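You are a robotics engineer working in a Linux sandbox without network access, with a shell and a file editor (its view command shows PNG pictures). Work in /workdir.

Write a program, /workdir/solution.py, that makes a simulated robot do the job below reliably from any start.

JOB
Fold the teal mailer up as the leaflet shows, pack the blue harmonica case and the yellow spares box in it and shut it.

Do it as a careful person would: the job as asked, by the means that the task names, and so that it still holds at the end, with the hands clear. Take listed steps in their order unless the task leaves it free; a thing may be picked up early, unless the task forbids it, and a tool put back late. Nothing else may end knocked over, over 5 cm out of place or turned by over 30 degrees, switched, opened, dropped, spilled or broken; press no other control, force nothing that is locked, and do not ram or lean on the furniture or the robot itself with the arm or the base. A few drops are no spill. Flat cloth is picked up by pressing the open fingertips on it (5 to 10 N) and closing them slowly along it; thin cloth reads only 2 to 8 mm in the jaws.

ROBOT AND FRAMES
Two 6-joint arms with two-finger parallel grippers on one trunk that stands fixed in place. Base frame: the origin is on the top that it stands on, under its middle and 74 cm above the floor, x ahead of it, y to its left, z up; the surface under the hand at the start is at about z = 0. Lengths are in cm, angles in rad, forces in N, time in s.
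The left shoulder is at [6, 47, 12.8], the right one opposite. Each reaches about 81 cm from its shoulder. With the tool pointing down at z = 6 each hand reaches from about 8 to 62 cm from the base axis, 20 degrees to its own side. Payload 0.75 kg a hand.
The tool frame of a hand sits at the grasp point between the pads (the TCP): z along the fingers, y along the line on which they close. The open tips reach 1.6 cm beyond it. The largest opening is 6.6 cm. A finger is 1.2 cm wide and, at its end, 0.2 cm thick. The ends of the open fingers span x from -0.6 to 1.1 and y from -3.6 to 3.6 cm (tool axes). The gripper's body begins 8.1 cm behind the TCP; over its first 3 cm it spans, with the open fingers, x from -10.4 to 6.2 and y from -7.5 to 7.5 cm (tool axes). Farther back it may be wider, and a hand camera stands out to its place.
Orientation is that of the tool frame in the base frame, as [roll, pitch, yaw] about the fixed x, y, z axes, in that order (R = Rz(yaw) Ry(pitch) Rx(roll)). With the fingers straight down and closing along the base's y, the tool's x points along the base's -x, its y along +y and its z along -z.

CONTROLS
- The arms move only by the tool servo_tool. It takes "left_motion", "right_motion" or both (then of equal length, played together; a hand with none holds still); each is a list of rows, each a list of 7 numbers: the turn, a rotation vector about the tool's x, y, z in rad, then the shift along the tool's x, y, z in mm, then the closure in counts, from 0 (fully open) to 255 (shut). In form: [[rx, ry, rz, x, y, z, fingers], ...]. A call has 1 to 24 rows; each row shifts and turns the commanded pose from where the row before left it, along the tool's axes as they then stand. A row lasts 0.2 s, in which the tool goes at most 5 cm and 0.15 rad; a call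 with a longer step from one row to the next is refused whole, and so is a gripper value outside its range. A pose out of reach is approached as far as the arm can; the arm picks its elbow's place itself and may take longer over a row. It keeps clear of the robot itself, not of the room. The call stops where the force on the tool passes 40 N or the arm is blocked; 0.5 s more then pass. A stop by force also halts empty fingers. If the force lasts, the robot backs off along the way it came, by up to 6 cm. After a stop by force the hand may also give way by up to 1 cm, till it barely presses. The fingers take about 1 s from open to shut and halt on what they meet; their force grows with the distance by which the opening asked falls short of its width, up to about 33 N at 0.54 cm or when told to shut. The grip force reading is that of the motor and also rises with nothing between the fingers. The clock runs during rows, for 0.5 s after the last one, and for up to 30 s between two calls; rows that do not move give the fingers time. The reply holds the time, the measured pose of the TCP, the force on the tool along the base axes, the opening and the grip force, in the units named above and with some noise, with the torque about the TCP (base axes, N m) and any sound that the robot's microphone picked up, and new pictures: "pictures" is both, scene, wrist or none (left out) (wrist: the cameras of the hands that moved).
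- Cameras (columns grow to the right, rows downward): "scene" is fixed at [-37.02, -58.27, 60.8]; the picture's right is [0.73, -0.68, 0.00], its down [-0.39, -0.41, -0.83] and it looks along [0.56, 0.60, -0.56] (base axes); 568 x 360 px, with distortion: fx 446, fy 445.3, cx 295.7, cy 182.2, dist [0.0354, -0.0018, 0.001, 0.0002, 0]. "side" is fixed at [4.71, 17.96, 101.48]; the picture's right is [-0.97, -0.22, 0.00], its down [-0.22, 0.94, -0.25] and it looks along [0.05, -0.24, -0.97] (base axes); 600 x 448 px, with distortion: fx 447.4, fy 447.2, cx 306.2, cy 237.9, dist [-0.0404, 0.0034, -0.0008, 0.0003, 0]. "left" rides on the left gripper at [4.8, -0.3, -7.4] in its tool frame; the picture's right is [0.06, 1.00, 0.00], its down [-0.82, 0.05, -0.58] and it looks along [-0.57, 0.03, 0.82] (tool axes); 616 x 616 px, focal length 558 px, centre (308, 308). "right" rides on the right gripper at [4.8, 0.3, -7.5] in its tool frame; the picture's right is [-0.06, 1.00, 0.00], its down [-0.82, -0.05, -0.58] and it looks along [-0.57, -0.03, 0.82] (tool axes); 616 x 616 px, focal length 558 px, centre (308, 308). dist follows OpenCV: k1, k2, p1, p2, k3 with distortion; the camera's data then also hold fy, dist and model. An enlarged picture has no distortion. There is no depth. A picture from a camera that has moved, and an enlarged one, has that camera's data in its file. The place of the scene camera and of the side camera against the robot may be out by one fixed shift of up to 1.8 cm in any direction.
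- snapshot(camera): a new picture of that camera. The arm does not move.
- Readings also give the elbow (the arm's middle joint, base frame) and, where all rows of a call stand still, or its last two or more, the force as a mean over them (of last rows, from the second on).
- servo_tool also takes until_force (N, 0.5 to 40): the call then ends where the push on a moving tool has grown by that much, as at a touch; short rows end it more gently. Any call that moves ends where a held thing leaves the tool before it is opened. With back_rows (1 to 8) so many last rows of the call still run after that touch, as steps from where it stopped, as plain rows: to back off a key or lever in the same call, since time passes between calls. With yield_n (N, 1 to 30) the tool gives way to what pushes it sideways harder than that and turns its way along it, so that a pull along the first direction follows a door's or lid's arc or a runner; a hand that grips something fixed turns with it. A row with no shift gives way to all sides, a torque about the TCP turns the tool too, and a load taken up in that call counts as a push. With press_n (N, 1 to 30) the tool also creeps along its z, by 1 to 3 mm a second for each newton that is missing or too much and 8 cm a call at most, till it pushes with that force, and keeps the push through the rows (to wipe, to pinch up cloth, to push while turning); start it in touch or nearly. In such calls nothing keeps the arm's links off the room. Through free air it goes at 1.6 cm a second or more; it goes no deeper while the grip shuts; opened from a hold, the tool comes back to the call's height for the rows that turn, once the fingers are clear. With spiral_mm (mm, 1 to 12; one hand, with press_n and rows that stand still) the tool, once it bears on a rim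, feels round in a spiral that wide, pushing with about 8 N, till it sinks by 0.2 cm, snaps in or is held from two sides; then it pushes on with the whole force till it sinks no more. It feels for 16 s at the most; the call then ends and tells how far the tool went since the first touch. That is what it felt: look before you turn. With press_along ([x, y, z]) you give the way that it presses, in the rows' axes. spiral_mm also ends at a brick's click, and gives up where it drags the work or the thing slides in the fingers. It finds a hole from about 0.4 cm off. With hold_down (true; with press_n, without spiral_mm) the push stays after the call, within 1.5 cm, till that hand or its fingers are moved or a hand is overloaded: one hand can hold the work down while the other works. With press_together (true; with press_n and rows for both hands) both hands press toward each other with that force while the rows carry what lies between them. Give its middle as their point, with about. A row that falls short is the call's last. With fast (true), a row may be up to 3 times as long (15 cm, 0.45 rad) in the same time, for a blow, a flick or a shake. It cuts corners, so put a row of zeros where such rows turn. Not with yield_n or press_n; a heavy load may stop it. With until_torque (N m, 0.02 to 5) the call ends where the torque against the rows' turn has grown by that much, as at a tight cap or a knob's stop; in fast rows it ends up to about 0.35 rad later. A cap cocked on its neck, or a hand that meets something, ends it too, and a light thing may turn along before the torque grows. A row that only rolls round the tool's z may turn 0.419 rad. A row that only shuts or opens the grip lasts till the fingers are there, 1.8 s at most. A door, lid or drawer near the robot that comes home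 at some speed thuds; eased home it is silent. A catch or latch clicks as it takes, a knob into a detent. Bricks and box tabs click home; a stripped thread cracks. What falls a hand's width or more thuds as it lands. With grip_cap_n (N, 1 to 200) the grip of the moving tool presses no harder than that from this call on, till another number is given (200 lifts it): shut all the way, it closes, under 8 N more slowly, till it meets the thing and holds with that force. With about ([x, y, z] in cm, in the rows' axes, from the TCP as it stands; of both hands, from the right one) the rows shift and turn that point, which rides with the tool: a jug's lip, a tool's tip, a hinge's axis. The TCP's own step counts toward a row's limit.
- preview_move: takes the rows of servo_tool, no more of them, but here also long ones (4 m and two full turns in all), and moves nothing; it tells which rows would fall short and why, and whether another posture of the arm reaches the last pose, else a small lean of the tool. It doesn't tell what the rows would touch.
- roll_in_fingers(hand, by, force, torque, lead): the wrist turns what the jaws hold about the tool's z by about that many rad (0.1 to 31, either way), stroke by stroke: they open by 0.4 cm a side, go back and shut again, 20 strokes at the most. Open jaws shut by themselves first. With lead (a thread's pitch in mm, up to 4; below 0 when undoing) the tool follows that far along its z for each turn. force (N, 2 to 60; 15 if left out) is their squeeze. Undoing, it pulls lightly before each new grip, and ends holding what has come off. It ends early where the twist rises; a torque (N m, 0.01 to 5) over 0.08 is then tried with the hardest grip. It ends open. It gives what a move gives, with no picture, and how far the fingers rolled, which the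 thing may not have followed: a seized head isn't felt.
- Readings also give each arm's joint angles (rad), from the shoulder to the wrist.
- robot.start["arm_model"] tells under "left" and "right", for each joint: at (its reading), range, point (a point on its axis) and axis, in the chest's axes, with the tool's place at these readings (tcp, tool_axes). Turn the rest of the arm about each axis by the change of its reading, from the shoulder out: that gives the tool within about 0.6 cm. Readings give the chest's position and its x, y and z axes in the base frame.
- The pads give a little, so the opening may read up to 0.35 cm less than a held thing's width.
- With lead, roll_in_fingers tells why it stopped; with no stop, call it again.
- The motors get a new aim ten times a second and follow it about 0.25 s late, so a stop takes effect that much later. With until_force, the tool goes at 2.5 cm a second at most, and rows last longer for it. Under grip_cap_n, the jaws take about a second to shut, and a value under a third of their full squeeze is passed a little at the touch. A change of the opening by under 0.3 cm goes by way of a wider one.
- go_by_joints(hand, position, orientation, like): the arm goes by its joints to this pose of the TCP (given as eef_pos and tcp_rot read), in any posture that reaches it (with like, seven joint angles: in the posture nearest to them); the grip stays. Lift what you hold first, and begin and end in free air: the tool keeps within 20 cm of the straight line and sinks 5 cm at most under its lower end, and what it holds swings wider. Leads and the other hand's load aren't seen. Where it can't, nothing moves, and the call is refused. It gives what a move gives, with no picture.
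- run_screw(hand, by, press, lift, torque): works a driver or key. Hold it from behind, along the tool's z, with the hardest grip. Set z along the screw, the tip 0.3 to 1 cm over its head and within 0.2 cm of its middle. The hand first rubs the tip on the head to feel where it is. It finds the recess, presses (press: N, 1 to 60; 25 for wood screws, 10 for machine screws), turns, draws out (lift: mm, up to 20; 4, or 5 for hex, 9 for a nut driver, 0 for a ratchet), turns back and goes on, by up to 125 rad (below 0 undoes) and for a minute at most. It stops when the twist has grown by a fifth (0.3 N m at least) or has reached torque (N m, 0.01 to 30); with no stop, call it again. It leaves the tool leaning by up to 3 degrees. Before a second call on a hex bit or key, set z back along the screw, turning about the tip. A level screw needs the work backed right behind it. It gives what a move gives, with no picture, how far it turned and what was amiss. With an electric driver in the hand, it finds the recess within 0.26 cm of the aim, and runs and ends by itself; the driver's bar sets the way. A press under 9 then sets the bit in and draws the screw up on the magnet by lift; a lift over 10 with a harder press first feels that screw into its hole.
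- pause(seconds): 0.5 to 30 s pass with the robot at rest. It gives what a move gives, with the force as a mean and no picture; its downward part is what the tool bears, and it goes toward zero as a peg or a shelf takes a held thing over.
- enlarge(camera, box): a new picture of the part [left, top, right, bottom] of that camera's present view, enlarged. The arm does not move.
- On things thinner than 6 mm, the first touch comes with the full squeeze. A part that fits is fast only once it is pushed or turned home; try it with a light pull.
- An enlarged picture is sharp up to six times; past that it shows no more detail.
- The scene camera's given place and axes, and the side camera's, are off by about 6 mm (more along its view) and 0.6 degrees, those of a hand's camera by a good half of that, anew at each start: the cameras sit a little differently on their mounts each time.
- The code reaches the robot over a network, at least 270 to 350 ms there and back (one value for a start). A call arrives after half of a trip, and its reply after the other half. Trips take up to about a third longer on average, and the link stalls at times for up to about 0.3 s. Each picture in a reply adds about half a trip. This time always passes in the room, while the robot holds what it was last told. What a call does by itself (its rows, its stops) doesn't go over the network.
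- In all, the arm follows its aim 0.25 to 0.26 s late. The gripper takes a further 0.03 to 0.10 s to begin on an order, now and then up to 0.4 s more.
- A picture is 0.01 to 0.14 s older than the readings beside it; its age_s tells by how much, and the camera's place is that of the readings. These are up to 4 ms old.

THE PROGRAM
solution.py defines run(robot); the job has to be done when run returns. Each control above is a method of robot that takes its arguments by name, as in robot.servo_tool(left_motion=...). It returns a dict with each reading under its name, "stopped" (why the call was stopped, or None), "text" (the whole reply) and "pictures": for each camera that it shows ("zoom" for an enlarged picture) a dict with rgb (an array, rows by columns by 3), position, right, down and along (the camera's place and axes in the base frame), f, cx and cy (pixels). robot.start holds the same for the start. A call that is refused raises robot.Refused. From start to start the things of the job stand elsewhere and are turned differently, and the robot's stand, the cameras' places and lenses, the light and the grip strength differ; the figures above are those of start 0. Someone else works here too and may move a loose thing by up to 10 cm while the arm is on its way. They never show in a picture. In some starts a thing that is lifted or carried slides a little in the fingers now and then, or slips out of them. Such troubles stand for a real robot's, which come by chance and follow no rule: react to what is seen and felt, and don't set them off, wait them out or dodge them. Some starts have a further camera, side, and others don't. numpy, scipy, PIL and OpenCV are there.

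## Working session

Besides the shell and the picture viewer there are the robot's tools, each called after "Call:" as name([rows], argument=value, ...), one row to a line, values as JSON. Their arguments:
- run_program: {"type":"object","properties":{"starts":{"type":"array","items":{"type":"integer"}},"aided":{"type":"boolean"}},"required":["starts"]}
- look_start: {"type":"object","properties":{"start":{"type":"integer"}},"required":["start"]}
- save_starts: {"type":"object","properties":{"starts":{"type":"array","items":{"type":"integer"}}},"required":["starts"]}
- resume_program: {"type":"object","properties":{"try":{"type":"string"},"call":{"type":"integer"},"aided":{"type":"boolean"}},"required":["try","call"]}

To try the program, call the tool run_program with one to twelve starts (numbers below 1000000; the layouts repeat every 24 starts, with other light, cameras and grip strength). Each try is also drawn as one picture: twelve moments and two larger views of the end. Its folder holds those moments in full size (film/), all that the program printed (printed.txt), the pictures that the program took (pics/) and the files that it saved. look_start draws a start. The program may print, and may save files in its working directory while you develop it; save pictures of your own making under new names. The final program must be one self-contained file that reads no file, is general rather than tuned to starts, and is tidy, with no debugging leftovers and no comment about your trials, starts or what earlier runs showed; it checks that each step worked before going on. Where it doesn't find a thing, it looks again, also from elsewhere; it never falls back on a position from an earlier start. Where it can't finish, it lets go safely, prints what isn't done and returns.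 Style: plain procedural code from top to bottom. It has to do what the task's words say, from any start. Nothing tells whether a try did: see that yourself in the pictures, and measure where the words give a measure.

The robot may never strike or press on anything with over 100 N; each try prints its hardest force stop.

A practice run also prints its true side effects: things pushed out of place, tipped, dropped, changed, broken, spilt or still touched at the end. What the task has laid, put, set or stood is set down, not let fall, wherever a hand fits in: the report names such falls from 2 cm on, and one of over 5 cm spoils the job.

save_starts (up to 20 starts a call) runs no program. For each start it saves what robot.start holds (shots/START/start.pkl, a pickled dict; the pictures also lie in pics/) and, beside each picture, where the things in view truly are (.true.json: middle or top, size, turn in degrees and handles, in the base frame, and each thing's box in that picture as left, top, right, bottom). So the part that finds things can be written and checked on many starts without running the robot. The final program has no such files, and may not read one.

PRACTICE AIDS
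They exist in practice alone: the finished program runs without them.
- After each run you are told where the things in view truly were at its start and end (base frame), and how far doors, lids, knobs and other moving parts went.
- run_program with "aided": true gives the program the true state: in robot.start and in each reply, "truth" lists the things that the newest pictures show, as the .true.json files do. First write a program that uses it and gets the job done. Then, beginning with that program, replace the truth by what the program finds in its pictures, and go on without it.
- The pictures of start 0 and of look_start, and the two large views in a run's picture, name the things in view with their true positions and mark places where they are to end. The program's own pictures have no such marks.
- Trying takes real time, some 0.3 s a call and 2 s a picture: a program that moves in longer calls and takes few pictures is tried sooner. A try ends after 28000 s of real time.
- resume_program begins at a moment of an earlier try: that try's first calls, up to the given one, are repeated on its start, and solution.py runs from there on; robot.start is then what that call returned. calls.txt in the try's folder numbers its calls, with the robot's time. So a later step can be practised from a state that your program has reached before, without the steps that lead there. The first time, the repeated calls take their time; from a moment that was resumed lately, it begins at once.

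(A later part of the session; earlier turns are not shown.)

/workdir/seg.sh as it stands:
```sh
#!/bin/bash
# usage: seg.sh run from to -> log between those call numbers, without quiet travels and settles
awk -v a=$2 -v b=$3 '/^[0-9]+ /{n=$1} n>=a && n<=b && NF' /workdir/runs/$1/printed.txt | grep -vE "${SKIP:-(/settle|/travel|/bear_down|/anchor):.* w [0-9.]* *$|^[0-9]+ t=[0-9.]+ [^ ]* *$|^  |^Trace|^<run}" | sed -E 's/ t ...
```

```bash
cd /workdir; ./seg.sh 061_start123 95 175
```

```text
95 pin:828 | l 0.0 13.3 0.7 e 0 -2 -1 F 2 1 12 w 6.60 
99 pry:854 | r -10.3 8.7 1.6 e 0 1 -1 F 0 2 6 w 6.60 
100 pry:856 | r -9.7 8.9 0.4 e -2 3 -2 F -6 -12 2 w 6.60 
101 pry:857 | r -10.4 8.8 0.1 e -3 2 -4 F -4 3 4 w 4.99 
102 pry:861 | r -7.7 8.8 6.1 e 1 2 0 F 0 4 -8 w 1.69 
103 pry:862 | r -7.4 8.7 6.8 e 1 1 -0 F 0 1 -8 w 6.60 
SEE81 raise_front_wall:984 [26.1 -18.7 2.1] d 0.1 -0.2 0.3 err 0.5 -0.1 0.1 fit 123 152 F=0/0 B=84/83 L=-1/0
109 pin:828 | l 0.1 13.4 0.7 e 1 -1 -1 F -4 7 14 w 6.60 
112 pry:854 | r -10.2 8.7 1.7 e 1 1 1 F 0 2 6 w 6.60 
113 pry:856 | r -9.7 8.7 0.3 e -2 1 -3 F -5 -12 3 w 6.60 
114 pry:857 | r -10.5 8.6 0.0 e -4 0 -5 F -4 6 6 w 4.94 
115 pry:861 | r -7.7 8.7 6.0 e 0 1 -0 F 2 3 -7 w 1.67 >> place:25.8 -18.6 3.0 
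116 pry:862 | r -7.6 8.7 6.6 e -1 1 -1 F 0 1 -9 w 6.56 
SEE92 raise_front_wall:984 [26.3 -18.7 2.7] d 0.2 -0.0 0.6 err 0.5 -0.1 -0.3 fit 124 154 F=0/0 B=84/83 L=-1/0
122 pin:828 | l 0.1 13.2 0.7 e 1 -3 -1 F -2 2 13 w 6.60 
125 pry:854 | r -10.4 8.8 1.6 e -1 2 -0 F -0 2 6 w 6.56 
126 pry:856 | r -9.7 8.6 0.3 e -2 -0 -3 F -6 -12 2 w 6.59 
127 pry:857 | r -10.5 8.7 0.2 e -4 1 -3 F -3 4 2 w 4.90 
128 pry:861 | r -7.7 8.6 6.2 e 0 0 1 F -0 0 -9 w 1.42 
129 pry:862 | r -7.5 8.7 6.9 e -0 1 1 F 1 0 -8 w 5.62 
SEE103 raise_front_wall:984 [26.4 -18.7 2.8] d 0.1 -0.0 0.1 err 0.5 -0.1 -0.2 fit 122 154 F=0/0 B=84/83 L=-1/0
135 pin:828 | l -0.1 13.3 0.7 e -1 -2 -1 F -2 2 13 w 6.60 
138 pry:854 | r -10.3 8.7 1.6 e -0 1 -0 F 0 2 6 w 6.55 
139 pry:856 | r -9.7 8.7 0.3 e -2 1 -4 F -4 -9 3 w 6.59 
140 pry:857 | r -10.5 8.8 0.0 e -5 2 -5 F -1 6 3 w 4.90 
141 pry:861 | r -7.8 8.7 6.0 e 0 1 -1 F -0 -0 -8 w 1.82 
142 pry:862 | r -7.4 8.8 6.7 e -0 2 -1 F 1 1 -10 w 6.60 
SEE114 raise_front_wall:984 [26.4 -18.7 2.9] d 0.1 -0.0 0.1 err 0.5 -0.1 -0.1 fit 118 145 F=0/0 B=83/83 L=-1/0
148 pin:828 | l 0.0 13.3 0.7 e 0 -2 -1 F -1 1 11 w 6.60 
151 pry:854 | r -10.3 8.6 1.6 e 0 0 -0 F 1 2 6 w 6.60 
152 pry:856 | r -9.7 8.6 0.3 e -2 -0 -3 F -5 -12 3 w 6.60 
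153 pry:857 | r -10.5 8.7 0.2 e -4 1 -3 F -4 1 2 w 5.02 
154 pry:861 | r -7.8 8.8 6.1 e -0 2 -0 F -0 -0 -8 w 1.81 
155 pry:862 | r -7.4 8.8 6.7 e 1 2 -1 F -0 2 -9 w 6.60 
SEE125 raise_front_wall:984 [26.4 -18.7 3.0] d -0.0 0.0 0.1 err 0.4 -0.1 -0.0 fit 124 150 F=1/0 B=84/83 L=-2/0
161 pin:828 | l 0.0 13.4 0.7 e 1 -1 -1 F 2 -2 11 w 6.60 
164 pry:854 | r -10.2 8.8 1.7 e 1 2 1 F 1 2 6 w 6.60 
165 pry:856 | r -9.7 8.6 0.4 e -2 0 -2 F -3 -12 2 w 6.60 
166 pry:857 | r -10.4 8.7 0.2 e -3 1 -3 F -1 3 4 w 5.15 
167 pry:861 | r -7.8 8.6 6.1 e -0 0 0 F -0 -0 -6 w 1.42 
168 pry:862 | r -7.5 8.6 6.7 e -1 0 -1 F -0 0 -9 w 5.34 
SEE136 raise_front_wall:984 [26.4 -18.7 3.0] d 0.0 -0.0 0.0 err 0.4 -0.1 0.0 fit 117 140 F=1/0 B=84/83 L=-1/0
FAILED the front wall does not stay up
172 let_go:1492 | l -0.0 17.8 4.7 e -0 -1 -2 F 5 -13 -6 w 6.60 
173 let_go:1492 | r -8.7 8.7 12.6 e -2 1 -1 F 1 1 -9 w 6.58 
```

```bash
cd /workdir; cat src/g_hold.py
```

```text
# ---------------------------------------------------------------- holding the card and lifting its flaps

END = {'back': 1, 'front': -1}


def pin(robot, hand, spot, R, opening, reading=24):
    """Press the card onto the bench at that spot."""
    travel(robot, hand, aim_at((*spot, 1.5), R, opening))
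    settle(robot, hand, within=0.4)
    touch = 0.4 + 0.5 * np.hypot(*R[:2, 2])
    move(robot, {hand: [aim_at((*spot, touch), R, opening, (0, 0, -force)) for force in (0, 7)]}, speed=3)
    bear_down(robot, hand, reading)


def slide(robot, hands, place, *folds):
    stations = np.linspace(KNOWN['place'], place, 4)[1:]
    move(robot, {hand: [carried(hand, station) for station in stations] for hand in hands}, speed=6)
    KNOWN['place'] = vec(*place)
    look(robot, *folds)


def flap_aim(flap, angle, beyond, elevation, opening, up=0.0, force=0):
    """The outer fingertip that far beyond the free edge of a flap (crease point, direction, length, tool's roll)."""
    crease, azimuth, length, roll = flap
    R = lean(azimuth, elevation, roll)
    way = vec(cosd(azimuth) * cosd(angle), sind(azimuth) * cosd(angle), sind(angle))
    return aim_at(vec(*crease, 0.05 + up) + (length + beyond) * way, R, opening, (0, 0, -force), -np.sign(R[2, 1]))


def shut(aim):
    return aim[0], aim[1], 0.0, aim[3]


def pry(robot, hand, flap):
    """Press one fingertip against the edge of a flat flap and swing it up, so that it stays a little raised."""
    travel(robot, hand, flap_aim(flap, 0, 0.7, 80, OPEN, 3))
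    move(robot, {hand: [flap_aim(flap, 0, 0.7, 80, OPEN, 1)]})
    settle(robot, hand, within=0.25)
    move(robot, {hand: [flap_aim(flap, 0, 0.7, 80, OPEN, 0, 3), flap_aim(flap, 0, -0.1, 80, OPEN, 0, 2)]}, speed=3)
    move(robot, {hand: [shut(flap_aim(flap, 0, -0.3, 80, 5, 0, 2))] * 2}, speed=1, grip_cap_n=6)
    if width(hand) < 3.8:
        move(robot, {hand: [flap_aim(flap, 0, 1, 80, OPEN, 0.5)] * 3}, speed=3, grip_cap_n=200)
        return
    move(robot, {hand: [shut(flap_aim(flap, a, a / 150 - 0.35, 80, 5)) for a in (3, 12, 24, 36, 48, 50, 50, 50)]})
    move(robot, {hand: [flap_aim(flap, 50, 0.7, 80, OPEN)] * 2}, speed=5, grip_cap_n=200)


def pick_up_flap(robot, hand, flap, pinch):
    """Pry the flap, slip a finger under it, raise it and pinch it."""
    for _ in range(4):
        pry(robot, hand, flap)
        move(robot, {hand: [flap_aim(flap, 0, 1.1, 48, OPEN, up) for up in (3, 0.45)]}, by_joints=True)
        settle(robot, hand, within=0.25)
        under = [flap_aim(flap, a, -1.1, 48, OPEN, 0.45 * (a == 0)) for a in (0, 20, 35, 48)]
        if move(robot, {hand: under + [flap_aim(flap, 48, -2.4, 50, 3.5)]}, speed=4):
            move(robot, {hand: pinch()}, speed=3)
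            if width(hand) > 0.1:
                return
        look(robot)
    raise Failed('a flap does not come up from the bench')


# ---------------------------------------------------------------- front and back walls

def square_up(robot):
    """Drag the blank by its middle to where both hands reach it, and turn it straight between them."""
    place, leans = vec(9, -17.5, 0), {'left': lean(80, 52, 0), 'right': lean(-80, 85, 0)}
    approach(robot, lambda: {'right': aim_at((7.5, 0, 3), leans['right'])})
    for _ in range(8):
        heading = KNOWN['place'][2]
        centred = place + (7.5 - 7.5 * cosd(heading), -7.5 * sind(heading) - min(abs(heading) / 10, 2), heading)
        if np.all(np.abs(KNOWN['place'] - place) < (1, 1, 4)):
            break
        if abs(heading) < 4 or np.linalg.norm(centred - KNOWN['place']) > 3:
            goal, spots = centred, {'right': (7.5, 0)}
        else:
            goal, spots = place, {'right': (9, -8.5), 'left': (9, 8.5)}
        for hand, spot in spots.items():
            pin(robot, hand, spot, leans[hand], 0, 21)
        slide(robot, spots, goal + 0.15 * (goal - KNOWN['place']))
        move(robot, {hand: [shifted(hand), shifted(hand, (0, 0, 2))] for hand in spots}, speed=4)
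    need(np.all(np.abs(KNOWN['place'] - place) < (3, 3, 12)), 'the blank does not slide')


def ear_grip(wall, ear, slant=40, opening=0.0, finger=0):
    """The left hand on the left back ear, with the back wall and the ear at those angles."""
    R, t = panel_frames({'back': wall, 'left back ear': ear})['left back ear']
    return aim_at(t + R @ (9, 12.8, -0.25 * abs(finger)), R @ lean(90 - slant, 0, 90), opening, finger=finger)


def pin_right_side(robot):
    pin(robot, 'right', (1, -17.3), lean(-55 - KNOWN['place'][2], 52, 0), 0, 22)


def raise_back_wall(robot):
    """Lift the wall by its ear, carry the blank forward by it, and bend the wall far over so that it stays up."""
    travel(robot, 'left', aim_at((9, 17, 8), lean(90, 65, 90), OPEN))
    pin(robot, 'right', (9.5, -5), lean(-90, 65, 0), OPEN)
    look(robot)
    under = -np.sign(lean(90, 45, 90)[2, 1])
    pick_up_flap(robot, 'left', ((9, EAR_V), 90, 5.2, 90), lambda: [ear_grip(0, 55, 0, 3.5, under)]
                 + [ear_grip(0, 55, 40, w, under) for w in (3.5, 2.5, 1.5, 0.6)] + [ear_grip(0, 55)] * 3)
    travel(robot, 'right', aim_at((12, -19, 7), lean(-60, 60, 0), OPEN))
    move(robot, {'left': [ear_grip(a, 55 - a / 6.5) for a in range(5, 66, 5)]}, speed=4)

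    KNOWN['place'] = led_to = vec(27.8, -18, 8)
    move(robot, {'left': [ear_grip(65, ear) for ear in range(45, -1, -5)], 'right': [shifted('right', (0, -2, 6))]}, speed=8)
    swung = lambda a, opening=0: ear_grip(a, np.interp(a, (65, 90, 110, 130, 150), (0, -15, -32, -45, -50)), 40, opening)
    move(robot, {'left': [swung(a) for a in range(68, 161, 4)]}, speed=5)
    KNOWN.update({'back': 143, 'left back ear': -40, 'place': led_to + (-2.8, 0.6, -11)})
    look(robot, 'back', 'left back ear')
    need(width('left') > 0.1 and KNOWN['back'] > 120, 'the back wall slipped from the fingers')

    behind = lambda a, up: aim_at(on_panel('back', {'back': a}, (HALF_U + 5.8, -4, -0.25)) + (0, 0, up), lean(-60, 65, -30))
    travel(robot, 'right', behind(KNOWN['back'] - 2, 2))
    move(robot, {'right': [behind(157, 0)]}, speed=3)
    robot.pause(seconds=3)
    move(robot, {'right': [behind(143, 3)]}, speed=6)
    pin_right_side(robot)

    lies_at = KNOWN['place']
    KNOWN['place'] = led_to + 0.36 * (lies_at - led_to)
    move(robot, {'left': [swung(a) for a in range(152, 127, -4)]}, speed=5, grip_cap_n=10)
    move(robot, {'left': [swung(a) for a in range(124, 107, -4)]}, speed=5, grip_cap_n=4)
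    easing = [swung(a, w) for a, w in ((106, 0.6), (102, 1), (98, 1.5), (94, 2), (90, 3), (90, 4))]
    move(robot, {'left': easing + [drawn_back(easing[-1], 5)]}, speed=5, grip_cap_n=200)
    KNOWN.update({'back': 86, 'left back ear': -10, 'right back ear': -15, 'place': lies_at})
    look(robot, 'back', 'lid', 'left back ear', 'right back ear')
    need(KNOWN['back'] > 70, 'the back wall does not stay up')


def front_push(angle, force=0, gap=0.0):
    """The right hand's shut tips on the outside of the front wall, just below its edge."""
    way, steep = lambda a: vec(-cosd(a), 0, sind(a)), max(angle, 70)
    point = (-HALF_U, 8, CARD / 2) + WALL * way(angle) - 1.3 * way(steep) + (0.3 + gap) * way(steep - 90)
    point[2] = max(point[2], 0.7)
    return aim_at(point, lean(208, np.interp(angle, (40, 100), (45, 54)), 60), 0, force * way(angle + 90))


def draw_forward(robot):
    """Drag the blank by its flat sides till the right hand has room in front of it. The left hand stays on it."""
    for _ in range(5):
        pin(robot, 'left', (0, 13.5), lean(90, 43, 0), OPEN)
        if np.all(np.abs(KNOWN['place'] - (28, -19.5, 3)) < (2.2, 2, 5)):
            return
        pin_right_side(robot)
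        slide(robot, HANDS, (28, -20.5, 4))
    raise Failed('the blank does not slide')


def raise_front_wall(robot):
    for _ in range(6):
        if KNOWN['front'] < 15:
            draw_forward(robot)
            pry(robot, 'right', ((-HALF_U, 8.6), 180, WALL, 90))
            KNOWN['front'] = 20
        else:
            start = int(KNOWN['front'])
            pin(robot, 'left', (1, 16), lean(90, 45, 0), OPEN)
            travel(robot, 'right', front_push(start + 7, gap=2.5))
            move(robot, {'right': [front_push(start - 8, gap=1)]}, speed=6)
            settle(robot, 'right', within=0.3)
            move(robot, {'right': [front_push(a) for a in range(start - 8, 150, 5)] + [front_push(150, 7)]}, speed=6)
            robot.pause(seconds=6)
            move(robot, {'right': [front_push(a) for a in range(150, 84, -10)] + [front_push(80, gap=1.5)]}, speed=8)
            KNOWN.update({'front': 87, 'left front ear': -12, 'right front ear': -12})
        look(robot, 'front', 'back', 'lid')
        if KNOWN['front'] > 74:
            return
    raise Failed('the front wall does not stay up')


# ---------------------------------------------------------------- ears and side walls

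# The tool's lean while it sweeps an ear in, at the ear's angles -30, 5, 40, 75, 110 and 150.
SWEEP = {'left back': [(70, 45, -40), (90, 40, -15), (95, 45, 0), (95, 50, 20), (120, 50, 10), (140, 50, -10)],
         'left front': [(85, 47, -15), (82, 42, -5), (82, 40, 15), (82, 40, 10), (85, 35, 20), (85, 32, 30)],
         'right back': [(-100, 45, 40), (-90, 35, 10), (-85, 35, 10), (-100, 35, 0), (-110, 35, -15), (-120, 35, -15)],
         'right front': [(-85, 45, 15), (-85, 40, 5), (-90, 40, -15), (-90, 40, -10), (-95, 35, -20), (-85, 32, -30)]}


def ear_push(hand, wall, angle, aside=0):
    ear = f'{hand} {wall} ear'
    R = lean(*[np.interp(angle, (-30, 5, 40, 75, 110, 150), column) for column in zip(*SWEEP[f'{hand} {wall}'])])
    height = np.interp(angle, (35, 95), (2, 3.5))
    point = on_panel(ear, {ear: angle}, (END[wall] * (HALF_U + height), SIDE[hand] * (EAR_V + 3.9), -0.5))
    return aim_at(point + (0, SIDE[hand] * aside, aside / 4), R)


def fold_ears(robot, hand):
    """Sweep each ear of that side far in; it springs back to about square."""
    ears = {wall: f'{hand} {wall} ear' for wall in END}
    for _ in range(4):
        travel(robot, hand, watching(hand))
        look(robot, 'back', 'lid', 'front', *ears.values())
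        outside = [wall for wall, ear in ears.items() if KNOWN[ear] < 68]
        if not outside:
            return
        for wall in outside:
            start = int(KNOWN[ears[wall]]) - 25
            travel(robot, hand, ear_push(hand, wall, start, 3.5))
            move(robot, {hand: [ear_push(hand, wall, a) for a in (*range(start, 150, 10), 150)]}, speed=6)
            robot.pause(seconds=3)
            move(robot, {hand: [ear_push(hand, wall, a) for a in range(140, 59, -20)]}, speed=8)
            KNOWN[ears[wall]] = 82
    raise Failed(f'the {hand} ears do not stay in')


def side_grip(hand, outer, bend, opening=0.0):
    """The hand on the inner wall's end; while it is open, its lower finger lies against the card."""
    s, folds = SIDE[hand], {hand + ' outer': outer, hand + ' top': bend / 2, hand + ' inner': bend / 2}
    R, loose = lean(90 * s, outer + bend, 90 * s), opening > 0
    return aim_at(on_panel(hand + ' inner', folds, (-3, 23.1 * s, -0.25 * loose)), R, opening, finger=-np.sign(R[2, 1]) * loose)


def pick_up_side(robot, hand):
    s = SIDE[hand]
    pick_up_flap(robot, hand, ((-3, 18.3 * s), 90 * s, 7.35, 90 * s),
                 lambda: [side_grip(hand, 0, 50, w) for w in (3.5, 2.5, 1.5, 0.6, 0, 0, 0)])


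def lift_side(robot, hand):
    """Bend the pinched side up far enough for a finger to get behind it."""
    move(robot, {hand: [side_grip(hand, a, 50 - a / 2) for a in (*range(5, 70, 5), *[70] * 10)]}, speed=6)
    tip, R, _, push = side_grip(hand, 45, 22)
    lowering = [side_grip(hand, 60, 18), side_grip(hand, 50, 20)] + [(tip, R, w, push) for w in (0, 2.5, 2.5, 2.5)]
    move(robot, {hand: lowering + [drawn_back(lowering[-1], 4)]}, speed=6)
    KNOWN.update({hand + ' outer': 38, hand + ' top': 20})
    look(robot, hand + ' outer', hand + ' top')
    need(KNOWN[hand + ' outer'] > 20, f'the {hand} side does not stay raised')


def nudge_back_wall(robot):
    """Set the back wall upright, so that its ear lies low enough for the side to roll over it."""
    behind = lambda a: aim_at(on_panel('back', {'back': a}, (HALF_U + 11.5, 10.5, -0.45)), lean(60, 40, -50))
    for target in (92, 100, 110):
        travel(robot, 'left', behind(min(58, KNOWN['back'] - 15)))
        move(robot, {'left': [behind(75), behind(target)]}, speed=4)
        move(robot, {'left': [behind(70)]}, speed=6)
        KNOWN['back'] = 86
        look(robot, 'back', 'lid', 'left outer')
        if KNOWN['back'] > 82:
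            return


def roll_push(hand, outer, bend, reach=None, gap=0.25):
    """One fingertip on the inner wall's back, that far from its crease; in the end the other is outside the outer wall."""
    s, top = SIDE[hand], min(0.6 * bend, 80)
    folds = {hand + ' outer': outer, hand + ' top': top, hand + ' inner': bend - top}
    point = on_panel(hand + ' inner', folds, (-1.3, s * (18.3 + (reach or np.interp(bend, (100, 170), (5.2, 6)))), -gap))
    R = lean(90 * s, 62 if reach else np.interp(bend, (95, 145), (62, 90)), -90 * s)
    opening = np.interp(outer, (40, 80), (0, OPEN)) if reach else min(OPEN, 10.6 - s * point[1])
    return aim_at(point, R, opening, finger=-np.sign(s * R[1, 1]))


def cradle(hand, outer, aside=0):
    """The outer finger under a side that has sprung open again, the other over its bent inner wall."""
    s = SIDE[hand]
    point = on_panel(hand + ' outer', {hand + ' outer': outer}, (-1.3, s * np.interp(outer, (60, 90), (16.2, 14.5)), -0.3))
    R = lean(90 * s, np.interp(outer, (60, 90), (53, 64)), -90 * s)
    return aim_at(point + (0, s * aside, aside / 4), R, OPEN, finger=np.sign(s * R[1, 1]))


def wall_foot(hand, z=1.3, opening=0.0, elevation=90, force=0):
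    s = SIDE[hand]
    return aim_at((-1.3, 10.05 * s, z), lean(90 * s, elevation, -90 * s), opening, (0, 0, -force))


def pinch_wall_foot(robot, hand):
    travel(robot, hand, wall_foot(hand, 9.5, 5))
    move(robot, {hand: [wall_foot(hand, 1.5, 5)]}, speed=8)
    settle(robot, hand, within=0.25)
    move(robot, {hand: [wall_foot(hand, 1.4)] * 5})


def roll_over(robot, hand):
    """Raise the outer wall and roll the inner one over the ears; a push close to the narrow top bends its crease too."""
    outer = KNOWN[hand + ' outer']
    if KNOWN[hand + ' top'] + KNOWN[hand + ' inner'] > 72:
        travel(robot, hand, cradle(hand, min(outer, 55) - 5, 4))
        way = [cradle(hand, a) for a in np.linspace(min(outer, 55) - 5, 90, 6)]
    else:
        travel(robot, hand, roll_push(hand, 13, 0, 7))
        way = [roll_push(hand, 22, 10, 3)] + [roll_push(hand, a, 30, 1.2) for a in range(40, 91, 10)]
        way += [roll_push(hand, 90, a, reach) for a, reach in ((50, 1.3), (70, 1.5), (90, 1.8), (110, 2.2), (115, 3.4))]
    return (move(robot, {hand: way}, speed=5)
            and move(robot, {hand: [roll_push(hand, 90, a) for a in range(110, 151, 10)]}, speed=3)
            and move(robot, {hand: [roll_push(hand, 90, a) for a in range(155, 176, 5)] + [wall_foot(hand)] * 3}, speed=2))


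def roll_side(robot, hand):
    """Roll the side over, squeeze and rock it so that its tabs click into their slots, and press them home from above."""
    s, outer, LAST['heard'] = SIDE[hand], hand + ' outer', ''
    on_top = lambda z, force=0: aim_at((-2, 9.8 * s, z), lean(90 * s, 85, -45 * s), 0, (0, 0, -force))
    for _ in range(4):
        if KNOWN[outer] > 78:
            pinch_wall_foot(robot, hand)
        if KNOWN[outer] > 78 or roll_over(robot, hand):
            move(robot, {hand: [wall_foot(hand, 1.1, 0, a, 6) for a in (97, 88, 97, 90)]}, speed=2)
        opened = shifted(hand, opening=5)
        move(robot, {hand: [opened] * 4 + [drawn_back(opened, 8.5)]}, speed=8)
        if 'click' not in LAST['heard']:
            KNOWN.update({outer: 70, hand + ' top': 50, hand + ' inner': 70})
            travel(robot, hand, drawn_back(watching(hand), 8))
            look(robot, outer, hand + ' top', hand + ' inner')
            if KNOWN[outer] <= 78:
                continue
        KNOWN.update({f'{hand} {name}': 90 for name in ('outer', 'top', 'inner', 'back ear', 'front ear')})
        travel(robot, hand, on_top(9))
        look(robot, 'back')
        move(robot, {hand: [on_top(8.5)]})
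        settle(robot, hand, within=0.2)
        move(robot, {hand: [on_top(7.6)] + [on_top(7.6, force) for force in (4, 8, 12, 12, 12, 12)]}, speed=3)
        move(robot, {hand: [on_top(7.6), on_top(9.5)]}, speed=4)
        if 'click' in LAST['heard']:
            return
    raise Failed(f'the tabs of the {hand} wall do not go home')


def build_left_wall(robot):
    front = lambda z, opening, out=0: aim_at((-HALF_U - out, -5.5, z), lean(-90, 70, 180), opening)
    travel(robot, 'right', front(9.5, 3.5, 0.6))
    move(robot, {'right': [front(5, 3.5, 0.4), front(4.8, 3.5)]}, speed=6)
    settle(robot, 'right', within=0.2)
    move(robot, {'right': [front(4.8, w) for w in (2.5, 1.5, 0.6, 0, 0)] + [front(4.6, 0)]})
    need(width('right') > 0.1, 'the front wall is not in the fingers')
    KNOWN['front'] = 90
    travel(robot, 'left', watching('left'))
    slide(robot, ['right'], (23, -17, 0))
    fold_ears(robot, 'left')
    pick_up_side(robot, 'left')
    lift_side(robot, 'left')
    nudge_back_wall(robot)
    roll_side(robot, 'left')
    pinch_wall_foot(robot, 'left')
    need(0.5 < width('left') < 1.3, 'the left wall is not in the fingers')
    move(robot, {'left': [wall_foot('left', force=5)] * 2})
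    move(robot, {'right': [shifted('right', opening=3.5)] * 4 + [shifted('right', (0, -2, 7), 3.5)]})


def build_right_wall(robot):
    """The left hand holds the finished wall, and tips the mailer a little so that the flat side's edge can be caught."""
    look(robot, 'back', 'front')
    slide(robot, ['left'], (26, -3, 6))
    fold_ears(robot, 'right')
    move(robot, {'left': [wall_foot('left', elevation=86, force=2)] * 2})
    pick_up_side(robot, 'right')
    move(robot, {'left': [wall_foot('left', force=5)] * 2})
    lift_side(robot, 'right')
    slide(robot, ['left'], (26, -3, -10))
    roll_side(robot, 'right')
    park(robot, 'right')
    slide(robot, ['left'], (24.5, -1.5, 0), 'back', 'front')
    move(robot, {'left': [shifted('left', opening=4)] * 3 + [shifted('left', (-0.7, 0, 8.5), 4)]})
```

```bash
cd /workdir; cat seg.sh; for r in runs/061_*; do echo $r; grep -n "pry:" $r/printed.txt | awk -F: '{print}' | head -0; ./seg.sh $(basename $r) 30 175 | grep -E "pry:8(56|57|61).*\| r -(9|10|7)\.|SEE.*raise_front|SEE.*slide" | cut -c1-150 | head -12; done
```

```text
#!/bin/bash
# usage: seg.sh run from to -> log between those call numbers, without quiet travels and settles
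awk -v a=$2 -v b=$3 '/^[0-9]+ /{n=$1} n>=a && n<=b && NF' /workdir/runs/$1/printed.txt | grep -vE "${SKIP:-(/settle|/travel|/bear_down|/anchor):.* w [0-9.]* *$|^[0-9]+ t=[0-9.]+ [^ ]* *$|^  |^Trace|^<run}" | sed -E 's/ t=[0-9.]+//; s/(raise|build)_(back|front|left|right)_wall\///; s/ [a-z_]+\/([a-z_]+:)/ \1/' | cut -c1-${W:-200}
runs/061_start110
SEE37 slide:836 [9.3 -16.9 -0.4] d 0.1 0.4 -3.6 err -0.3 -0.2 0.6 fit 118 122
SEE82 slide:836 [26.9 -19.3 3.1] d -1.1 1.2 -0.9 err -0.2 -0.0 0.1 fit 101 110
116 pry:856 | r -10.1 8.7 0.6 e -6 1 -1 F -8 -16 8 w 6.61 
117 pry:857 | r -10.6 8.7 0.4 e -6 1 -1 F -3 3 8 w 4.52 
SEE95 raise_front_wall:984 [27.1 -19.7 3.8] d 0.2 -0.4 0.7 err -0.3 -0.1 0.8 fit 164 192 F=28/27 B=86/87 L=1/-0
SEE107 raise_front_wall:984 [27.4 -19.7 4.3] d 0.3 -0.0 0.5 err -0.4 0.0 0.3 fit 170 212 F=87/87 B=86/87 L=1/-0
SEE117 slide:836 [23.4 -17.1 0.1] d 0.4 -0.1 0.1 err -0.3 -0.1 0.1 fit 154 196
runs/061_start114
SEE29 slide:836 [10.3 -20.5 21.5] d 1.1 2.6 -0.6 err 0.2 0.2 0.5 fit 186 192
SEE39 slide:836 [9.6 -19.7 13.8] d 0.8 -2.7 17.0 err 0.2 0.1 0.8 fit 86 87
SEE48 slide:836 [9.9 -18.9 8.0] d 1.0 -1.7 10.1 err 0.2 0.1 0.0 fit 95 99
SEE61 slide:836 [9.9 -18.3 4.1] d 1.1 -1.0 5.3 err 0.1 0.1 0.1 fit 96 98
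SEE71 slide:836 [9.8 -17.9 2.5] d 0.9 -0.5 3.1 err 0.2 0.2 0.5 fit 100 104
SEE114 slide:836 [26.4 -19.0 3.7] d -1.6 1.5 -0.3 err 0.2 0.1 -0.3 fit 140 162 RBE=0/-11
155 pry:856 | r -10.0 8.6 0.5 e -5 -0 -1 F -6 -11 3 w 6.59 
156 pry:857 | r -10.5 8.6 0.3 e -5 -0 -2 F -2 9 12 w 4.70 
SEE127 raise_front_wall:984 [26.6 -19.1 4.2] d 0.2 -0.1 0.5 err 0.2 0.3 0.2 fit 147 166 F=28/27 B=80/80 L=0/-0
SEE138 raise_front_wall:984 [26.9 -19.2 4.8] d 0.4 -0.1 0.6 err 0.2 0.1 -0.2 fit 173 212 F=85/87 B=80/80 L=0/-0
runs/061_start115
SEE34 slide:836 [10.1 -17.7 2.4] d 1.5 -0.1 3.2 err 0.1 -0.1 -0.6 fit 118 126
SEE41 slide:836 [9.2 -18.1 2.6] d 0.4 -0.0 0.2 err 0.1 -0.1 -0.4 fit 124 129
SEE86 slide:836 [26.2 -18.6 1.9] d -1.8 1.9 -2.1 err 0.1 -0.3 -0.1 fit 136 156
120 pry:856 | r -10.2 8.7 0.6 e -7 1 -1 F -8 -14 9 w 6.61 
121 pry:857 | r -10.6 8.8 0.4 e -5 2 -1 F -2 -1 16 w 4.67 
SEE98 raise_front_wall:984 [26.3 -18.8 2.5] d 0.1 -0.2 0.6 err 0.1 -0.3 -0.5 fit 151 192 F=28/26 B=83/84 L=1/-0
SEE109 raise_front_wall:984 [26.7 -18.8 2.9] d 0.4 0.0 0.3 err 0.2 -0.3 -0.1 fit 163 208 F=88/87 B=84/84 L=-1/-0
SEE119 slide:836 [23.4 -17.0 0.2] d 0.4 -0.0 0.2 err 0.1 -0.2 -0.8 fit 204 248
runs/061_start120
SEE37 slide:836 [8.5 -18.5 6.2] d -0.7 -1.2 8.1 err 0.4 -0.1 0.2 fit 88 91
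SEE47 slide:836 [9.3 -18.0 2.8] d 0.3 -0.7 3.7 err 0.4 -0.0 -0.2 fit 96 100
SEE90 slide:836 [26.6 -19.0 3.9] d -1.4 1.5 -0.1 err 0.5 -0.1 -0.1 fit 163 182
125 pry:856 | r -10.4 8.6 0.5 e -9 0 -1 F -12 -20 11 w 6.60 
126 pry:857 | r -10.7 8.7 0.4 e -6 1 -1 F -3 3 9 w 4.69 
SEE102 raise_front_wall:984 [26.9 -19.0 4.8] d 0.3 0.0 1.0 err 0.4 0.0 -0.2 fit 176 202 F=26/25 B=85/84 L=-0/0
SEE113 raise_front_wall:984 [27.3 -19.1 5.4] d 0.4 -0.1 0.6 err 0.5 -0.2 0.4 fit 194 248 F=87/87 B=85/84 L=1/0
SEE122 slide:836 [23.3 -17.0 -1.0] d 0.3 0.0 -1.0 err 0.5 -0.1 0.0 fit 148 202
runs/061_start121
SEE27 slide:836 [7.0 -18.9 13.4] d -3.0 2.3 -0.7 err -0.9 -0.1 -0.6 fit 199 202
SEE37 slide:836 [8.6 -18.7 5.7] d -0.7 -1.4 7.7 err -0.9 -0.2 -0.3 fit 107 112
SEE48 slide:836 [9.0 -18.1 2.7] d -0.0 -0.7 3.6 err -1.0 -0.2 -0.3 fit 110 114
SEE92 slide:836 [26.6 -19.5 5.4] d -1.4 1.0 1.4 err -1.0 -0.3 -0.6 fit 94 110
129 pry:856 | r -10.3 8.6 0.6 e -8 0 -0 F -10 -19 13 w 6.59 
130 pry:857 | r -10.6 8.7 0.5 e -5 1 -0 F -5 -6 11 w 5.13 
SEE106 raise_front_wall:984 [26.9 -19.8 5.5] d 0.2 -0.3 0.1 err -0.9 -0.3 -0.5 fit 98 105 F=24/24 B=81/80 L=-2/-0
SEE120 raise_front_wall:984 [27.4 -19.6 6.2] d 0.6 0.2 0.7 err -0.9 -0.3 -0.8 fit 116 142 F=86/87 B=81/80 L=-2/-0
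SEE130 slide:836 [23.3 -17.0 -0.5] d 0.3 -0.0 -0.5 err -0.9 -0.3 -0.5 fit 206 258
runs/061_start122
SEE29 slide:836 [8.6 -17.5 0.8] d -0.9 -0.1 0.2 err 0.0 -0.1 -0.2 fit 232 238
SEE74 slide:836 [25.6 -18.3 0.3] d -2.4 2.2 -3.7 err 0.0 -0.2 0.3 fit 134 158 B=88/82
SEE83 slide:836 [26.2 -18.7 2.9] d -1.8 1.8 -1.1 err 0.0 -0.2 -0.1 fit 144 162 B=88/81
118 pry:856 | r -10.0 8.8 0.6 e -5 2 -0 F -7 -10 10 w 6.60 
119 pry:857 | r -10.8 8.8 0.4 e -7 2 -1 F -4 6 14 w 4.60 
SEE95 raise_front_wall:984 [26.4 -18.8 3.4] d 0.2 -0.1 0.5 err -0.0 -0.2 0.4 fit 189 206 F=24/23 B=82/81 L=-2/-0
SEE109 raise_front_wall:984 [26.6 -18.7 3.6] d 0.2 0.0 0.2 err 0.1 -0.2 -0.4 fit 164 200 F=86/88 B=81/81 L=-1/-0
SEE118 slide:836 [23.3 -17.2 0.1] d 0.3 -0.2 0.1 err -0.0 -0.2 0.1 fit 200 244
runs/061_start123
SEE69 slide:836 [26.0 -18.5 1.9] d -2.0 2.0 -2.1 err 0.5 -0.1 -0.1 fit 130 148 RBE=1/-13
100 pry:856 | r -9.7 8.9 0.4 e -2 3 -2 F -6 -12 2 w 6.60 
101 pry:857 | r -10.4 8.8 0.1 e -3 2 -4 F -4 3 4 w 4.99 
102 pry:861 | r -7.7 8.8 6.1 e 1 2 0 F 0 4 -8 w 1.69 
SEE81 raise_front_wall:984 [26.1 -18.7 2.1] d 0.1 -0.2 0.3 err 0.5 -0.1 0.1 fit 123 152 F=0/0 B=84/83 L=-1/0
113 pry:856 | r -9.7 8.7 0.3 e -2 1 -3 F -5 -12 3 w 6.60 
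114 pry:857 | r -10.5 8.6 0.0 e -4 0 -5 F -4 6 6 w 4.94 
115 pry:861 | r -7.7 8.7 6.0 e 0 1 -0 F 2 3 -7 w 1.67 >> place:25.8 -18.6 3.0 
SEE92 raise_front_wall:984 [26.3 -18.7 2.7] d 0.2 -0.0 0.6 err 0.5 -0.1 -0.3 fit 124 154 F=0/0 B=84/83 L=-1/0
126 pry:856 | r -9.7 8.6 0.3 e -2 -0 -3 F -6 -12 2 w 6.59 
127 pry:857 | r -10.5 8.7 0.2 e -4 1 -3 F -3 4 2 w 4.90 
128 pry:861 | r -7.7 8.6 6.2 e 0 0 1 F -0 0 -9 w 1.42 
runs/061_start124
SEE30 slide:836 [9.5 -17.7 -3.6] d 0.8 -0.4 0.2 err -0.1 -0.1 -0.6 fit 215 222
SEE78 slide:836 [26.7 -19.4 4.4] d -1.3 1.1 0.4 err -0.1 -0.2 -0.6 fit 122 142
112 pry:856 | r -10.2 8.6 0.7 e -7 -0 0 F -13 -20 18 w 6.60 
113 pry:857 | r -10.6 8.6 0.6 e -5 -0 1 F -6 -4 13 w 5.43 
SEE91 raise_front_wall:984 [27.0 -19.8 4.8] d 0.3 -0.3 0.4 err -0.1 -0.2 -0.2 fit 144 162 F=24/24 B=88/87 L=-2/-0
SEE103 raise_front_wall:984 [27.6 -19.6 5.5] d 0.5 0.2 0.7 err -0.0 -0.2 -0.5 fit 161 194 F=86/87 B=88/87 L=-1/-0
SEE112 slide:836 [23.2 -17.0 0.1] d 0.2 -0.0 0.1 err -0.0 -0.1 -0.9 fit 219 255
runs/061_start125
SEE30 slide:836 [10.3 -16.1 -11.8] d 1.8 1.6 -0.7 err 0.1 0.1 0.2 fit 232 236
SEE38 slide:836 [9.6 -16.4 -6.2] d 0.8 1.3 -8.0 err 0.1 0.2 -0.2 fit 120 124
SEE46 slide:836 [9.2 -17.0 -2.7] d 0.3 0.7 -3.6 err 0.2 0.1 0.3 fit 124 128
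SEE87 slide:836 [26.0 -18.6 2.3] d -2.0 1.9 -1.7 err 0.1 0.1 0.3 fit 174 193 LBE=-5/-13 RBE=-2/-14
126 pry:856 | r -10.4 8.7 0.6 e -9 1 -0 F -9 -14 11 w 6.60 
127 pry:857 | r -10.9 8.8 0.5 e -8 2 -0 F -5 6 18 w 4.96 
SEE101 raise_front_wall:984 [26.1 -18.6 2.7] d 0.1 -0.0 0.3 err 0.1 0.2 0.7 fit 178 191 F=24/23 B=81/81 L=-0/-0 LBE=-5/-12
SEE113 raise_front_wall:984 [26.2 -18.6 3.1] d 0.1 -0.0 0.4 err 0.0 0.2 0.1 fit 162 200 F=86/86 B=80/81 L=1/-0 LBE=-5/-12
SEE122 slide:836 [23.2 -17.2 -0.2] d 0.2 -0.2 -0.2 err 0.1 -0.0 0.8 fit 186 233 LBE=-5/-12 RBE=-2/-14
runs/061_start127
SEE27 slide:836 [8.7 -19.9 18.5] d -1.0 2.6 -0.6 err 0.9 0.3 0.5 fit 171 176
SEE40 slide:836 [9.3 -19.1 10.1] d 0.2 -2.0 12.9 err 0.9 0.3 1.1 fit 99 104
SEE49 slide:836 [9.7 -18.6 6.2] d 0.7 -1.4 7.8 err 1.0 0.3 0.2 fit 115 118
SEE60 slide:836 [9.9 -18.3 4.0] d 1.0 -1.0 4.9 err 0.9 0.3 -0.0 fit 116 122
SEE105 slide:836 [26.5 -19.0 3.7] d -1.5 1.5 -0.3 err 0.9 0.4 0.7 fit 116 146 RBE=-6/-14
142 pry:856 | r -10.3 8.7 0.6 e -8 1 -1 F -11 -15 14 w 6.60 
143 pry:857 | r -10.5 8.8 0.4 e -4 2 -1 F -4 -0 12 w 4.80 
SEE117 raise_front_wall:984 [26.8 -19.1 4.5] d 0.3 -0.2 0.8 err 0.9 0.5 0.5 fit 116 134 F=25/25 B=82/82 L=0/-0
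SEE128 raise_front_wall:984 [27.2 -19.1 5.2] d 0.4 0.1 0.7 err 0.9 0.4 0.2 fit 132 179 F=84/87 B=82/82 L=0/-0
SEE137 slide:836 [23.2 -17.2 -0.1] d 0.2 -0.2 -0.1 err 0.9 0.4 -0.1 fit 181 233 TILT(1, 0.2) RBE=-6/-13
runs/061_start128
SEE29 slide:836 [10.1 -21.8 29.5] d 0.1 2.1 -0.4 err 0.2 -0.2 0.5 fit 226 232
SEE37 slide:836 [11.6 -20.8 23.0] d 2.7 -3.9 27.4 err 0.2 -0.2 -0.0 fit 103 108
SEE47 slide:836 [11.2 -20.1 17.3] d 2.6 -3.1 20.7 err 0.2 -0.2 0.3 fit 106 110
SEE56 slide:836 [11.6 -19.8 15.5] d 2.9 -2.7 18.1 err 0.2 -0.1 0.5 fit 104 108
SEE65 slide:836 [11.3 -19.4 11.6] d 2.7 -2.2 13.9 err 0.2 -0.2 0.6 fit 108 112
SEE76 slide:836 [10.9 -19.0 9.3] d 2.2 -1.8 11.0 err 0.2 -0.2 0.3 fit 110 114
SEE85 slide:836 [10.4 -18.6 7.2] d 1.7 -1.4 8.6 err 0.2 -0.1 0.2 fit 114 118
SEE95 slide:836 [10.0 -18.3 5.1] d 1.2 -0.9 6.2 err 0.3 -0.2 0.1 fit 117 122
SEE139 slide:836 [25.8 -18.5 1.5] d -2.2 2.0 -2.5 err 0.2 -0.1 -0.5 fit 108 144 RBE=0/-13
runs/061_start132
SEE34 slide:836 [9.7 -16.5 -5.2] d 0.9 1.1 -6.8 err -0.0 0.3 -0.2 fit 108 114
SEE45 slide:836 [9.5 -16.8 -3.8] d 0.6 0.9 -4.6 err -0.0 0.2 -0.8 fit 108 112
113 pry:856 | r -9.9 8.7 0.6 e -4 1 -1 F -8 -16 7 w 6.59 
114 pry:857 | r -10.5 8.7 0.5 e -4 1 -0 F -6 -3 8 w 4.86 
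SEE92 raise_front_wall:984 [26.2 -18.0 2.0] d 0.1 -0.0 0.5 err -0.0 0.1 0.0 fit 130 139 F=27/27 B=89/90 L=1/-0
SEE103 raise_front_wall:984 [26.5 -18.0 2.5] d 0.4 0.0 0.5 err 0.0 0.2 -0.5 fit 143 173 F=86/87 B=89/90 L=0/-0
SEE112 slide:836 [23.1 -17.0 -0.1] d 0.1 0.0 -0.1 err -0.0 0.1 -0.1 fit 205 260
```

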